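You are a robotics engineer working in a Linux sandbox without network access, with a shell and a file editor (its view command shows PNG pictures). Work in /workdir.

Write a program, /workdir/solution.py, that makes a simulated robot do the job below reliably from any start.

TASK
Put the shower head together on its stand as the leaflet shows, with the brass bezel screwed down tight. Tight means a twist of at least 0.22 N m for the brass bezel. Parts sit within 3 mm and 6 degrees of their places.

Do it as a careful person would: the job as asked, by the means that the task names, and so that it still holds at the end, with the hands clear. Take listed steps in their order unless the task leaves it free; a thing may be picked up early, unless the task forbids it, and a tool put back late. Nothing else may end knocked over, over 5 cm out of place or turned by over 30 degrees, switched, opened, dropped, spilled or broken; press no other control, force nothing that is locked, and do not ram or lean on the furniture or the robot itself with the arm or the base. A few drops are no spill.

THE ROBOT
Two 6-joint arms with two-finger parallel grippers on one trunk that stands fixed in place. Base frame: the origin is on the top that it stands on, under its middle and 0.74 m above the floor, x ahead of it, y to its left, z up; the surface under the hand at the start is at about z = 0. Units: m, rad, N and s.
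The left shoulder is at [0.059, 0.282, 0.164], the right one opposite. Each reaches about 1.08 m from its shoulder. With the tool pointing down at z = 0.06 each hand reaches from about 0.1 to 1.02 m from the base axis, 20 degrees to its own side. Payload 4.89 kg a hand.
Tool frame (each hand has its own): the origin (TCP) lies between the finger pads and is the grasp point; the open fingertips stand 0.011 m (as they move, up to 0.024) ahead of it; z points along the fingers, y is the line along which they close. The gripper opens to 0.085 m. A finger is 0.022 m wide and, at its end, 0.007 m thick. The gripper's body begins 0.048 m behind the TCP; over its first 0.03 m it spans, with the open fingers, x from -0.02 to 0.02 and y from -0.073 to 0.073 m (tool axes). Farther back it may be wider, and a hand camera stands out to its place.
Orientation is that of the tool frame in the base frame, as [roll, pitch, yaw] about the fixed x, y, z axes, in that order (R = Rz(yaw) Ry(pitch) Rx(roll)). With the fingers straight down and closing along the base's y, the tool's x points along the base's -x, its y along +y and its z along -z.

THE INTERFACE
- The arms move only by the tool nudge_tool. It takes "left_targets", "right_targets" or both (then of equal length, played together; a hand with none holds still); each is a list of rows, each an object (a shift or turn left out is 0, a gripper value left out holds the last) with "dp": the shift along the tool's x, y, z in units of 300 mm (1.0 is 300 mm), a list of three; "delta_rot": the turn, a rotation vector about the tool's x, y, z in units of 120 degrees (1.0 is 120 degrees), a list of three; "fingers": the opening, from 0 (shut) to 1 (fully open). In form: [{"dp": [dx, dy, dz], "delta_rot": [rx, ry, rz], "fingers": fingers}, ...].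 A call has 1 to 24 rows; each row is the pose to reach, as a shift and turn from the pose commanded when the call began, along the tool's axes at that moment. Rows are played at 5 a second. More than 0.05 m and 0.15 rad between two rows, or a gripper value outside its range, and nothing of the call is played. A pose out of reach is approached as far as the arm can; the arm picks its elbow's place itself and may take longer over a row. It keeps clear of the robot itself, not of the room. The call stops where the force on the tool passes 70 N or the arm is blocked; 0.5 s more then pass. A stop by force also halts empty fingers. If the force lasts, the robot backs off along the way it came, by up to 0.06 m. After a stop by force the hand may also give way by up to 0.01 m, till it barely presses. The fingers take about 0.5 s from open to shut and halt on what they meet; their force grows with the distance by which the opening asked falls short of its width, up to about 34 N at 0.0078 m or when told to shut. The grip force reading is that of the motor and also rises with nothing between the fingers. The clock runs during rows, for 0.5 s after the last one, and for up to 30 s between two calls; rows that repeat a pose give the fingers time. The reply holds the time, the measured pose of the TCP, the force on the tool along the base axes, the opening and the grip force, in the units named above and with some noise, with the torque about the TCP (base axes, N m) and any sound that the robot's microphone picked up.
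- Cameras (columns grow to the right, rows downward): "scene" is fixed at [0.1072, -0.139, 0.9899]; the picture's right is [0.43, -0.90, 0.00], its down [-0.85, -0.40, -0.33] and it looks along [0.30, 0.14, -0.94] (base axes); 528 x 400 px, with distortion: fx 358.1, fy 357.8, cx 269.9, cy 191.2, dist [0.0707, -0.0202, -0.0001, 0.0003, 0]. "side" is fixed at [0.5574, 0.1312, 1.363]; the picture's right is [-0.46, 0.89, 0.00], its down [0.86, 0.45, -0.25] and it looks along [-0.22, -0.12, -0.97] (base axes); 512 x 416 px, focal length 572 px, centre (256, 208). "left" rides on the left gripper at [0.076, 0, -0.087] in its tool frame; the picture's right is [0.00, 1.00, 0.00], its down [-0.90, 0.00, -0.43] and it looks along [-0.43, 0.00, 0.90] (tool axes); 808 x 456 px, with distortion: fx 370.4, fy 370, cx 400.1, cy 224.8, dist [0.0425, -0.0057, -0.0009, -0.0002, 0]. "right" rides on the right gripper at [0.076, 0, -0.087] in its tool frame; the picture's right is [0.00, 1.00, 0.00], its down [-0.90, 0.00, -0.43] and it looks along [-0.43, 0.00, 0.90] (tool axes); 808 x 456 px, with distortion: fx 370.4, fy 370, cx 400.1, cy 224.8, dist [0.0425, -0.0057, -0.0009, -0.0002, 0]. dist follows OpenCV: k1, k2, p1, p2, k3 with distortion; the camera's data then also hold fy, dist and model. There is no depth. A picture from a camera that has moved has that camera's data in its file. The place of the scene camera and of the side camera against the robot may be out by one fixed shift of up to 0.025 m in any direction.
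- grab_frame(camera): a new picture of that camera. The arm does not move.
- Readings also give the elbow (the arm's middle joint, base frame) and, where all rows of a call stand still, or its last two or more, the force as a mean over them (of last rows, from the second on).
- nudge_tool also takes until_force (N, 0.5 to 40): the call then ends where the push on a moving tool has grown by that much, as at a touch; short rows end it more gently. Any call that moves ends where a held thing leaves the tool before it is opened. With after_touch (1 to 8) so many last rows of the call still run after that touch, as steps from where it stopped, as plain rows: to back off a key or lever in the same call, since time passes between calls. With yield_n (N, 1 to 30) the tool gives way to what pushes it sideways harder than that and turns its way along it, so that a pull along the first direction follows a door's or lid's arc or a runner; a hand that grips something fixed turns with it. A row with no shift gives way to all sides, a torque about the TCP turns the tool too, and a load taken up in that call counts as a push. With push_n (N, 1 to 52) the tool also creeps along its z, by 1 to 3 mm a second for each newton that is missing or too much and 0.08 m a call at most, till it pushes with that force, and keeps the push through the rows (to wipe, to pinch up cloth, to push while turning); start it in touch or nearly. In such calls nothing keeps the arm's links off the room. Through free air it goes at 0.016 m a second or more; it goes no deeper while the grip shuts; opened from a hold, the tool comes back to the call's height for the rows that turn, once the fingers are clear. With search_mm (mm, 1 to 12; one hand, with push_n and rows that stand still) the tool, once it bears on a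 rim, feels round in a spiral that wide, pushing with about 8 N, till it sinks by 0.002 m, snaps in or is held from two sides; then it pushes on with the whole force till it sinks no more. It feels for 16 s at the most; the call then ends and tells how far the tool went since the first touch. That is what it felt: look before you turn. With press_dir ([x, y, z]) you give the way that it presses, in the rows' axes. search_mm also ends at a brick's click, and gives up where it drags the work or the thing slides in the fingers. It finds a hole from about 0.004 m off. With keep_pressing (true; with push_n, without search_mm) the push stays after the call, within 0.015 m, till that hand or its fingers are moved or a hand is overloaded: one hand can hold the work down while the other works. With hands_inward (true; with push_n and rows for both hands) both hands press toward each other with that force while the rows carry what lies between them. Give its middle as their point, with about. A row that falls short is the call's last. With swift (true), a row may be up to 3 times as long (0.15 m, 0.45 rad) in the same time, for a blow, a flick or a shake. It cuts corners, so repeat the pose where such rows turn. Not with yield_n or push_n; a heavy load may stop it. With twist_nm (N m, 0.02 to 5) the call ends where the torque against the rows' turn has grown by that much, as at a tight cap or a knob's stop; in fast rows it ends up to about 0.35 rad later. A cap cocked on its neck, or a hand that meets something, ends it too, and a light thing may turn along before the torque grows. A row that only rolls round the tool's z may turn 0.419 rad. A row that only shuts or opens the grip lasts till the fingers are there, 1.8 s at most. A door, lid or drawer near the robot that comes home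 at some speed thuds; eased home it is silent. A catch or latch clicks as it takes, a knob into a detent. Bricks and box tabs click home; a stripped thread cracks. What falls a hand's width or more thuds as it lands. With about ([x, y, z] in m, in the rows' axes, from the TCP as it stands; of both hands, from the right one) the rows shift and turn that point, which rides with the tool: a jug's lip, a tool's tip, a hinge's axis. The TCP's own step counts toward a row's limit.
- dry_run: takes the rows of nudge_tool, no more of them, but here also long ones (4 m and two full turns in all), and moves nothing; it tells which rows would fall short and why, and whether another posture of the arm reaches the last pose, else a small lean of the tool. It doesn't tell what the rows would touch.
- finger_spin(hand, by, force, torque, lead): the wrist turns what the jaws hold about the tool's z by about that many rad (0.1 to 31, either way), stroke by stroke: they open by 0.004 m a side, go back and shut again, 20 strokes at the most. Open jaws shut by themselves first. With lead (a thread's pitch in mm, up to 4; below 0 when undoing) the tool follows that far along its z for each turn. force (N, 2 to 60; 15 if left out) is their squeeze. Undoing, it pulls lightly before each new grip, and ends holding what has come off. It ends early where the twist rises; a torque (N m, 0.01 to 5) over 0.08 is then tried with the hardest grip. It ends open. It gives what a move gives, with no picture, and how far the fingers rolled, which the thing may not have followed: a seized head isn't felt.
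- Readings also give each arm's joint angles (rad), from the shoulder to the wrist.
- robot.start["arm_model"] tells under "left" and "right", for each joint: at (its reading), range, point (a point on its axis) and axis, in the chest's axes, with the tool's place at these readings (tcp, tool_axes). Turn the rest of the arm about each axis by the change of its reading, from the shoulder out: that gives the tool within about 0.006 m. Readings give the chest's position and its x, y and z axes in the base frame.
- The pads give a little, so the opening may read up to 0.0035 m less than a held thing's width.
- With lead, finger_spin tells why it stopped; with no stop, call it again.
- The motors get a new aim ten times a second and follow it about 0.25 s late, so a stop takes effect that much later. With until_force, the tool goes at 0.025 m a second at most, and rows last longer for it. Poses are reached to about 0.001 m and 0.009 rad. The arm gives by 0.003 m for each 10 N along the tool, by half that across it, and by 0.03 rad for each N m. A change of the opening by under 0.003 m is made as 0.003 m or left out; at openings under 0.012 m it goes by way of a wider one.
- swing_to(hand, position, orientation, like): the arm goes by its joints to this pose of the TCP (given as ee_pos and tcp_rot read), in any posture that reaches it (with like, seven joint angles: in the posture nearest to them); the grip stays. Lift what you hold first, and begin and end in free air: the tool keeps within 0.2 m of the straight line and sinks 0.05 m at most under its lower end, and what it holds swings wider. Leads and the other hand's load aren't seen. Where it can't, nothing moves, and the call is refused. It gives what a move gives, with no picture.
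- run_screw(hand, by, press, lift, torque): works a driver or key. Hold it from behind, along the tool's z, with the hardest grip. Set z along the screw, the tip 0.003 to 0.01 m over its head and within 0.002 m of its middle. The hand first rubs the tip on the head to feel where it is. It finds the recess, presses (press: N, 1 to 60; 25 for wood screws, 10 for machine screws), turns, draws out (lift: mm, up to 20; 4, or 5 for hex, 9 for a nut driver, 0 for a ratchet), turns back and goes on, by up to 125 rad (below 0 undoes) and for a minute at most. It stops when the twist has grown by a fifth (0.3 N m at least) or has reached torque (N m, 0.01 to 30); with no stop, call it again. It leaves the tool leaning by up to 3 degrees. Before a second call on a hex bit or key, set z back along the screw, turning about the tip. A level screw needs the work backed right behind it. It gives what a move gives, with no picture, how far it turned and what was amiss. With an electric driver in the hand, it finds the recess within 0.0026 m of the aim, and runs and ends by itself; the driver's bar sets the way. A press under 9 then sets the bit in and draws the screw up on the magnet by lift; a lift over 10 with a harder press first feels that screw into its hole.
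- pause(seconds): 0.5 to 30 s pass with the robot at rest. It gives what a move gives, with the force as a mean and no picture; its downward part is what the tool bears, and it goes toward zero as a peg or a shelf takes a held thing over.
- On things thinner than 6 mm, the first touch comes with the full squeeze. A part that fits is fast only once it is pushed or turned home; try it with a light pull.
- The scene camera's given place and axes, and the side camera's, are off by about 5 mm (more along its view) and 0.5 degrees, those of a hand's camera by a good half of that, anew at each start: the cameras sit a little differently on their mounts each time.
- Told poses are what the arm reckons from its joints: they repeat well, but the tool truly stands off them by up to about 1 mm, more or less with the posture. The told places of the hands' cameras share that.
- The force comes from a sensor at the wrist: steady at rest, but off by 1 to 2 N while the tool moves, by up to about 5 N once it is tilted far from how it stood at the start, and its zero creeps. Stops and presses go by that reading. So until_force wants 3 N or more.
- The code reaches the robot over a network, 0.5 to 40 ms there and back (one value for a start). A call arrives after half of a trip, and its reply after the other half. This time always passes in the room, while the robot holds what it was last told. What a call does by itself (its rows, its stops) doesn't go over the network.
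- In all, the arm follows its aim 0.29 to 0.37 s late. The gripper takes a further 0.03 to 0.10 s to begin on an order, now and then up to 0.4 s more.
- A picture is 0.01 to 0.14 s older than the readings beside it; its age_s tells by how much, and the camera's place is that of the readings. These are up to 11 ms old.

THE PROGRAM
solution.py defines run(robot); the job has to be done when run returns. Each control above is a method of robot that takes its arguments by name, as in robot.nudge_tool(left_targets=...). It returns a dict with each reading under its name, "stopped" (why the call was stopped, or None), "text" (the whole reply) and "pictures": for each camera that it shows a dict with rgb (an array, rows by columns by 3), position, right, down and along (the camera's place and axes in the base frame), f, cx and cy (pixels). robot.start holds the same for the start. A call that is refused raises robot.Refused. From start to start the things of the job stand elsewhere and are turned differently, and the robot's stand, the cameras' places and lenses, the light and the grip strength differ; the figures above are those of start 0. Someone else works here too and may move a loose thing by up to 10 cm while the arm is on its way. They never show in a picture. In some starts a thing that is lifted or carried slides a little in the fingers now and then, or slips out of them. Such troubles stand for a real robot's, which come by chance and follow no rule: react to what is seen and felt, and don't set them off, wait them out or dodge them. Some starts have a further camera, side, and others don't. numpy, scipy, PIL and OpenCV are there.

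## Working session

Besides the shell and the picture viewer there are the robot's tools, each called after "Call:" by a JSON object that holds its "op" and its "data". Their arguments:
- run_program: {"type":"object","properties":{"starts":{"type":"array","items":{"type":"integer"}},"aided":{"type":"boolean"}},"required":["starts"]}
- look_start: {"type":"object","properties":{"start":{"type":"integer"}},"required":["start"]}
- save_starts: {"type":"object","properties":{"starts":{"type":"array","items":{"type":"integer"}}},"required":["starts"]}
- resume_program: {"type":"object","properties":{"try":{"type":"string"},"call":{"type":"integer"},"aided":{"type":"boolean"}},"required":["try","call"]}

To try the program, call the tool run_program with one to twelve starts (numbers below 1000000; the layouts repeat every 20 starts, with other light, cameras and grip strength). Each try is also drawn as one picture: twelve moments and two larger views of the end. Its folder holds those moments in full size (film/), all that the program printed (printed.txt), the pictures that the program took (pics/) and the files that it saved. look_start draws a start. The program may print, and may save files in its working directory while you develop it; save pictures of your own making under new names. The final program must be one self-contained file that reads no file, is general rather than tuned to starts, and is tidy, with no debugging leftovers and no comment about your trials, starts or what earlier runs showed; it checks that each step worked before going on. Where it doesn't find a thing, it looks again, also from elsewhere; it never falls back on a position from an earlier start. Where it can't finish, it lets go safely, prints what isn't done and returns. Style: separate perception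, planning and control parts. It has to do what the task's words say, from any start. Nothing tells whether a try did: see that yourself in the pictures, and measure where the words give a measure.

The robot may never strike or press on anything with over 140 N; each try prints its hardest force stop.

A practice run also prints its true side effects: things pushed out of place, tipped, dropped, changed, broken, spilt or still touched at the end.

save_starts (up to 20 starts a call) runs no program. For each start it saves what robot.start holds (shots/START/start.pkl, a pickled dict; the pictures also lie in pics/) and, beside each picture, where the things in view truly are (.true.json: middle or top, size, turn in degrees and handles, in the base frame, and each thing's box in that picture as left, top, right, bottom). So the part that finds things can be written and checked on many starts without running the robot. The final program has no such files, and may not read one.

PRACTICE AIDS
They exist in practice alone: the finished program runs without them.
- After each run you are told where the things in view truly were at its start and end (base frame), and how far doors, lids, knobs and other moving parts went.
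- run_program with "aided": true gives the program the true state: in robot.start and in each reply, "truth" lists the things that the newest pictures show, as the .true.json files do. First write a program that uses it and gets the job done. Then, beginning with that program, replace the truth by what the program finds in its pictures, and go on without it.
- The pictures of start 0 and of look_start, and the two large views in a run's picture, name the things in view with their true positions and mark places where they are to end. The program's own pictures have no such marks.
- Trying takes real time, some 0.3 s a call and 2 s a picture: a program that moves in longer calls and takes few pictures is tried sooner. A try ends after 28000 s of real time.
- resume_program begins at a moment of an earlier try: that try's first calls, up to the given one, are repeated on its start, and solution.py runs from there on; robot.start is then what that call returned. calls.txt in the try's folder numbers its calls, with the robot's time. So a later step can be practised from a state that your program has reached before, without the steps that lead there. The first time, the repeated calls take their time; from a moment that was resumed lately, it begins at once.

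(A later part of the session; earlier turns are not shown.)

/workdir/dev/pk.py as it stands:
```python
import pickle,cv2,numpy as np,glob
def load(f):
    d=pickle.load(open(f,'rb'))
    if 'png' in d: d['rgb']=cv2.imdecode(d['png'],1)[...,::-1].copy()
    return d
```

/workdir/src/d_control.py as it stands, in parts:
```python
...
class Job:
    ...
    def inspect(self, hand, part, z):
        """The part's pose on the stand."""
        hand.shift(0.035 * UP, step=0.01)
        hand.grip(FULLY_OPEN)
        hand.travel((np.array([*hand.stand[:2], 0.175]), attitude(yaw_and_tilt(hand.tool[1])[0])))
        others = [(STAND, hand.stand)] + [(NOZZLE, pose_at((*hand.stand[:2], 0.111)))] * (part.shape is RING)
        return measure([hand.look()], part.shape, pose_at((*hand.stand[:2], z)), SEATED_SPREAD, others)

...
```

```bash
cd /workdir; grep -h '^RES' runs/037_start14[0-4]/printed.txt | head -24 | cut -c1-120; grep -h 'DBG sealing\|seen seal' runs/032_*/printed.txt runs/043_*/printed.txt | cut -c1-130; python3 - <<'EOF'
import sys; sys.path.insert(0,'dev')
from pk import load
d=load('runs/032_start164/v036_inspect.pkl') if __import__('os').path.exists('runs/032_start164/v036_inspect.pkl') else load(sorted(__import__('glob').glob('runs/032_start164/v*inspect.pkl'))[-1])
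for t in d['truth']: print(t)
EOF
```

```text
RES off=+0.0 d=-0.2 w0=9.5 w=5.4 ok=1 yaw=30 side=-1 q=0.92 depth=3.9 lean=32.7 roll=-1.7 w=5.4
RES off=-0.8 d=0.4 w0=9.2 w=5.4 ok=1 yaw=30 side=-1 q=0.91 depth=3.4 lean=33.8 roll=-0.7 w=5.4
RES off=+0.8 d=1.4 w0=9.5 w=5.1 ok=1 yaw=45 side=-1 q=0.91 depth=2.2 lean=29.2 roll=-1.9 w=5.1
RES off=-1.6 d=-1.4 w0=9.5 w=0.0 ok=0 yaw=45 side=-1 
RES off=+1.6 d=-2.3 w0=8.2 w=5.4 ok=1 yaw=0 side=-1 q=0.90 depth=3.4 lean=32.0 roll=0.7 w=5.4
RES off=-2.4 d=0.3 w0=9.2 w=5.4 ok=1 yaw=45 side=-1 q=0.90 depth=3.5 lean=34.4 roll=-1.8 w=5.4
RES off=+2.4 d=0.3 w0=8.2 w=5.1 ok=1 yaw=30 side=-1 q=0.91 depth=2.6 lean=29.3 roll=-0.5 w=5.1
RES off=+0.0 d=-1.0 w0=9.2 w=5.4 ok=1 yaw=45 side=1 q=0.91 depth=2.1 lean=32.2 roll=-1.0 w=5.4
RES off=-0.8 d=-0.6 w0=9.5 w=5.4 ok=1 yaw=30 side=-1 q=0.91 depth=3.4 lean=33.5 roll=-1.2 w=5.4
RES off=+0.8 d=-0.1 w0=8.5 w=5.4 ok=1 yaw=30 side=1 q=0.94 depth=2.2 lean=33.7 roll=-1.2 w=5.1
RES off=-1.6 d=0.9 w0=8.2 w=0.0 ok=0 yaw=45 side=1 
RES off=+1.6 d=2.3 w0=8.8 w=5.4 ok=1 yaw=0 side=-1 q=0.87 depth=3.0 lean=31.4 roll=-3.1 w=5.4
RES off=+0.0 d=-0.2 w0=9.5 w=5.6 ok=1 yaw=45 side=-1 q=0.88 depth=2.5 lean=34.8 roll=-1.1 w=5.6
RES off=-0.8 d=-0.0 w0=9.2 w=5.6 ok=1 yaw=15 side=-1 q=0.88 depth=2.6 lean=35.4 roll=-1.2 w=5.6
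RES off=+0.8 d=1.0 w0=8.8 w=5.6 ok=1 yaw=45 side=-1 q=0.86 depth=2.6 lean=32.6 roll=-2.1 w=5.6
RES off=-1.6 d=0.2 w0=9.2 w=5.2 ok=1 yaw=15 side=-1 q=0.89 depth=4.0 lean=36.2 roll=-0.6 w=5.2
RES off=+1.6 d=-0.4 w0=9.2 w=0.0 ok=0 yaw=30 side=1 
RES off holder [ 0.3186 -0.1727  0.0166 -0.2337  0.0453  0.    ]
RES off=+0.0 d=-0.2 w0=9.2 w=5.6 ok=1 yaw=30 side=1 q=0.93 depth=3.3 lean=34.9 roll=-1.4 w=5.6
RES off=-0.8 d=0.8 w0=8.4 w=5.6 ok=1 yaw=45 side=1 q=0.88 depth=2.8 lean=28.4 roll=-2.3 w=5.6
RES off=+0.8 d=0.3 w0=8.8 w=5.6 ok=1 yaw=30 side=1 q=0.91 depth=3.0 lean=34.9 roll=-1.4 w=5.6
RES off=-1.6 d=-1.0 w0=10.0 w=5.6 ok=1 yaw=45 side=-1 q=0.90 depth=3.7 lean=34.2 roll=-1.4 w=5.6
RES off=+1.6 d=-0.1 w0=10.0 w=5.6 ok=1 yaw=0 side=-1 q=0.88 depth=3.5 lean=29.2 roll=-1.5 w=5.6
RES off=-2.4 d=-0.3 w0=9.2 w=5.2 ok=1 yaw=15 side=-1 q=0.91 depth=4.0 lean=34.8 roll=-1.8 w=5.2
DBG sealing ring: foot at 0.1206
DBG   seen sealing ring 0.9489185681012285 [  0.5416  -0.7232 102.445 ] [ 0.5473 -4.1618]
DBG sealing ring: foot at 0.1227
DBG   seen sealing ring 0.9330371978981701 [  0.6829  -0.6306 102.4038] [ 0.3605 -2.6539]
DBG sealing ring: foot at 0.1222
DBG   seen sealing ring 0.9466827790850179 [  0.595   -0.6431 102.0951] [ 0.4269 -4.3395]
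DBG sealing ring: foot at 0.1223
DBG   seen sealing ring 0.9268038696345808 [ -0.1316  -0.598  102.7338] [ 1.2422 -2.2939]
DBG sealing ring: foot at 0.1214
DBG   seen sealing ring 0.9339910453726468 [ -0.0966  -1.4847 102.1438] [ 2.704  -4.4686]
DBG sealing ring: foot at 0.1223
DBG   seen sealing ring 0.9457922122997965 [  1.2297   0.6235 102.5731] [-6.4392  1.5878]
DBG sealing ring: foot at 0.1231
DBG   seen sealing ring 0.9258434345429567 [  0.6279   0.3661 102.651 ] [-0.2715 -1.3665]
DBG sealing ring: foot at 0.1116
DBG   seen sealing ring 0.9716048943971551 [ -0.4758  -0.7232 102.1416] [ 1.5456 -2.3123]
DBG sealing ring: foot at 0.1122
DBG   seen sealing ring 0.971857912590928 [  0.085   -1.0051 102.7508] [ 1.0257 -1.6756]
DBG sealing ring: foot at 0.1120
DBG   seen sealing ring 0.9811703575965057 [ -0.8409  -0.4151 102.2246] [ 0.2627 -0.9355]
DBG sealing ring: foot at 0.1123
DBG   seen sealing ring 0.9737667531606208 [  0.461   -0.6637 101.7236] [ 0.2874 -1.3591]
DBG sealing ring: foot at 0.1219
DBG   seen sealing ring 0.9535160003649068 [  0.371   -0.4409 107.2855] [-2.5081 -1.8893]
DBG sealing ring: foot at 0.1135
DBG   seen sealing ring 0.9754744261482364 [  0.1543   0.1896 102.3645] [-0.1295 -1.7019]
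{'name': 'filter screen', 'centre': [0.336, 0.016, 0.105], 'size': [0.044, 0.044, 0.017], 'yaw': 76.0, 'tilt': 0, 'foot_top_z': [0.096, 0.113]}
{'name': 'swirl insert', 'centre': [0.336, 0.016, 0.108], 'size': [0.044, 0.044, 0.016], 'yaw': 44.0, 'tilt': 0, 'foot_top_z': [0.1, 0.116]}
{'name': 'nozzle plate', 'centre': [0.336, 0.015, 0.118], 'size': [0.051, 0.051, 0.015], 'yaw': -21.0, 'tilt': 0, 'foot_top_z': [0.111, 0.126]}
{'name': 'sealing ring', 'centre': [0.335, 0.014, 0.104], 'size': [0.059, 0.059, 0.004], 'yaw': -92.0, 'tilt': 0, 'foot_top_z': [0.102, 0.106]}
{'name': 'brass bezel', 'centre': [0.335, 0.015, 0.113], 'size': [0.06, 0.06, 0.015], 'yaw': 118.0, 'tilt': 0, 'foot_top_z': [0.106, 0.121]}
{'name': 'shower head shell', 'centre': [0.335, 0.015, 0.062], 'size': [0.14, 0.14, 0.104], 'yaw': -90.0, 'tilt': 0, 'foot_top_z': [0.01, 0.114]}
{'name': 'shower head board', 'centre': [0.37, 0.015, 0.011], 'size': [0.56, 0.3, 0.021], 'yaw': -90.0, 'tilt': 0, 'foot_top_z': [0.0, 0.021]}
{'name': 'shower head leaflet', 'centre': [0.657, -0.024, 0.133], 'size': [0.42, 0.193, 0.265], 'yaw': -91.0, 'tilt': 0, 'foot_top_z': [0.0, 0.265]}
```

```bash
cd /workdir; grep -h 'DBG   seen\|DBG [fsnb]' runs/032_*/printed.txt | grep -v seal | sed -E 's/([0-9]\.[0-9]{2})[0-9]+/\1/g' | sort -s -k2,3 | awk '{print}' | cut -c1-100 | grep seen; grep -h 'DBG [fsnb].*foot' runs/032_*/printed.txt runs/043_*/printed.txt | sort | awk '{a[$2]=a[$2]" "$NF} END{for(k in a) print k, a[k]}'
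```

```text
DBG   seen brass bezel -0.00 [  0.   0. 106.] [0. 0.]
DBG   seen brass bezel 0.89 [ -0.05  -0.29 106.78] [-0.97  0.09 ]
DBG   seen brass bezel 0.89 [  0.01  -0.10 106.67] [-1.12  0.24]
DBG   seen brass bezel 0.88 [ -0.16  -0.29 106.96] [-0.86  0.12]
DBG   seen brass bezel 0.86 [ -0.32  -0.23 106.62] [-0.74 -0.19]
DBG   seen brass bezel 0.88 [ -0.62  -0.41 106.80] [-0.95  0.20 ]
DBG   seen brass bezel 0.85 [  0.18  -0.37  106.41] [-0.82 -0.07]
DBG   seen filter screen 0.57 [-0.20  0.52 95.20] [ 0.37 -0.43]
DBG   seen filter screen 0.64 [-0.14  0.35 92.88] [-0.40  5.19]
DBG   seen filter screen 0.73 [-0.32  0.53 95.50] [-0.74  0.37]
DBG   seen filter screen 0.64 [-0.25 -0.15 92.86] [0.50 4.98]
DBG   seen filter screen 0.48 [-0.45  0.12  93.84] [-0.37  5.12]
DBG   seen filter screen 0.73 [ 0.53  0.12 92.10] [0.48 4.86]
DBG   seen filter screen 0.56 [ 0.71 -0.28 94.63] [-0.16  -1.33]
DBG   seen filter screen 0.69 [-1.22 -0.47 94.24] [0.66  5.05]
DBG   seen filter screen 0.73 [-0.53 -0.37 92.43] [0.22 4.41]
DBG   seen filter screen 0.55 [-0.63  0.54  96.45] [ 0.20  -0.71]
DBG   seen filter screen 0.68 [-0.14  0.42 91.93] [-0.46  4.57]
DBG   seen filter screen 0.61 [-1.07  0.15 93.63] [-0.11   4.53]
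DBG   seen nozzle plate 0.60 [  0.25   0.84 111.13] [ 0.05 -0.07]
DBG   seen nozzle plate 0.48 [  0.24  -0.24 110.82] [-0.04 -0.31]
DBG   seen nozzle plate 0.60 [ -0.52  -0.17 110.80] [-0.06 -0.46]
DBG   seen nozzle plate 0.78 [  0.13   0.27 110.33] [ 0.07 -0.75]
DBG   seen nozzle plate 0.68 [  0.06  -0.19 110.75] [-0.04 -0.52]
DBG   seen nozzle plate 0.76 [  0.39   0.22 110.38] [-0.25 -0.82]
DBG   seen nozzle plate 0.74 [  0.37   0.50 111.16] [ 0.12 -0.25]
DBG   seen nozzle plate 0.60 [ -0.30    0.08 110.49 ] [-0.03 -0.79]
DBG   seen swirl insert 0.68 [ 2.42  0.20 97.12] [ 0.51 -3.18]
DBG   seen swirl insert 0.80 [ 2.56  0.12 96.90] [ 1.53 -4.72]
DBG   seen swirl insert 0.70 [ 1.74 -0.00 97.81] [ 0.01 -0.45]
DBG   seen swirl insert 0.77 [ 1.53  0.37 98.27] [ 0.17 -0.40]
DBG   seen swirl insert 0.80 [ 1.04 -0.35 98.95] [-0.33 -0.00 ]
DBG   seen swirl insert 0.77 [ 1.04 -0.52  98.69] [ 0.06 -0.17]
DBG   seen swirl insert 0.79 [ 0.63  0.67 98.71] [ 0.22 -0.27]
DBG   seen swirl insert 0.85 [ 1.46 -1.02 97.96 ] [-2.61 -3.73]
DBG   seen swirl insert 0.73 [ 1.27  0.49 98.51] [ 0.00 -0.04]
DBG   seen swirl insert 0.63 [ 0.62  0.48 98.98] [0.58 0.58]
sealing  0.1116 0.1120 0.1122 0.1123 0.1135 0.1206 0.1214 0.1219 0.1222 0.1223 0.1223 0.1227 0.1231
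filter  0.0951 0.0952 0.0952 0.0953 0.0956 0.0956 0.0957 0.0957 0.0958 0.0958 0.0958 0.0961 0.1121
swirl  0.0999 0.1001 0.1001 0.1002 0.1002 0.1002 0.1004 0.1004 0.1004 0.1005 0.1121
nozzle  0.1105 0.1106 0.1106 0.1107 0.1108 0.1108 0.1109 0.1110 0.1116
brass  0.1117 0.1119 0.1120 0.1121 0.1121 0.1122 0.1122 0.1122 0.1123 0.1123 0.1124 0.1124 0.1124 0.1124 0.1125 0.1125 0.1126 0.1129 0.1129
```

```bash
cd /workdir; cat dev/t5.py; cat dev/t8.py
```

```text
from t import *
import pickle
for r in sorted(glob.glob('/workdir/runs/02[678]_*'))[int(sys.argv[1])::2]:
    T=truth(r); vs=[V(f'{r}/survey_{s}.pkl') for s in('left','right')]
    t0=time.time(); X,Y=find_mat(vs); line='%s mat %s '%(r[-8:],((np.r_[X,Y]-T['stand'][[0,0,1,1]]-[-.115,.185,-.28,.28])*1e3).round())
    for sh in(NOZZLE,):
        c=T['stand'] if sh is STAND else np.array(T[sh.name]['centre'])
        oth=() if sh is STAND else((STAND,pose_at(T['stand'])),)
        m=-0.03 if sh is STAND else 0.04
        F=sum([spot(v,sh,(X[0]-m,X[1]+min(m,0.03)),(Y[0]-m,Y[1]+m),0.019 if sh is RING else 0.01,oth) for v in vs],[])
        g=[f for f in F if np.hypot(*(f.pose[:2]-c[:2]))<0.018]; b=[f.quality for f in F if np.hypot(*(f.pose[:2]-c[:2]))>=0.018]
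        g=max(g,key=lambda f:f.quality) if g else None
        line+='| %s %.2f/%.2f %2.0f '%(sh.name[:3],g.quality if g else 0,max(b+[0]),np.hypot(*(g.pose[:2]-c[:2]))*1e3 if g else 99)
    print(line,'%.0fs'%(time.time()-t0))
exec(open('/workdir/dev/t.py').read())
ims=[]
angle = np.linspace(0, 2 * np.pi, 72, endpoint=False); outward=np.stack([np.cos(angle), np.sin(angle), 0 * angle], 1)
for f in sorted(glob.glob('/workdir/runs/032_*/m_*take_noz*')):
    m,v=M(f); pose=m['pose']
    tint=lambda r,h: np.median(sample(v.tint,v.project(placed((r*outward+h*UP)*MM,pose))),0)
    def spec(radius,height):
        light = sample(v.tint, v.project(placed((radius * outward + height*UP) * MM, pose)))[..., 0]
        s=np.abs(np.fft.rfft(light)) * 2 / len(angle); return int(s[4:].argmax()+4), round(float(s[4:].max()),3)
    print(f[-34:],'%.2f'%m['q'],'%.2f'%likeness(v,m['sh'],pose),tint(13,15),tint(32,0),spec(11,15),spec(16.5,15))
    ims.append(draw(v,[(m['sh'],pose)],half=70,sc=2))
mont(ims,'/tmp/m.png',5)
for f in sorted(glob.glob('/workdir/runs/032_*/m_*take_[fsb]*')):
    m,v=M(f); l=likeness(v,m['sh'],m['pose'],[(STAND,v.d['stand'])])
    if l<0.95 or m['q']<0.8: print(f[-34:],m['q'],l)
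```

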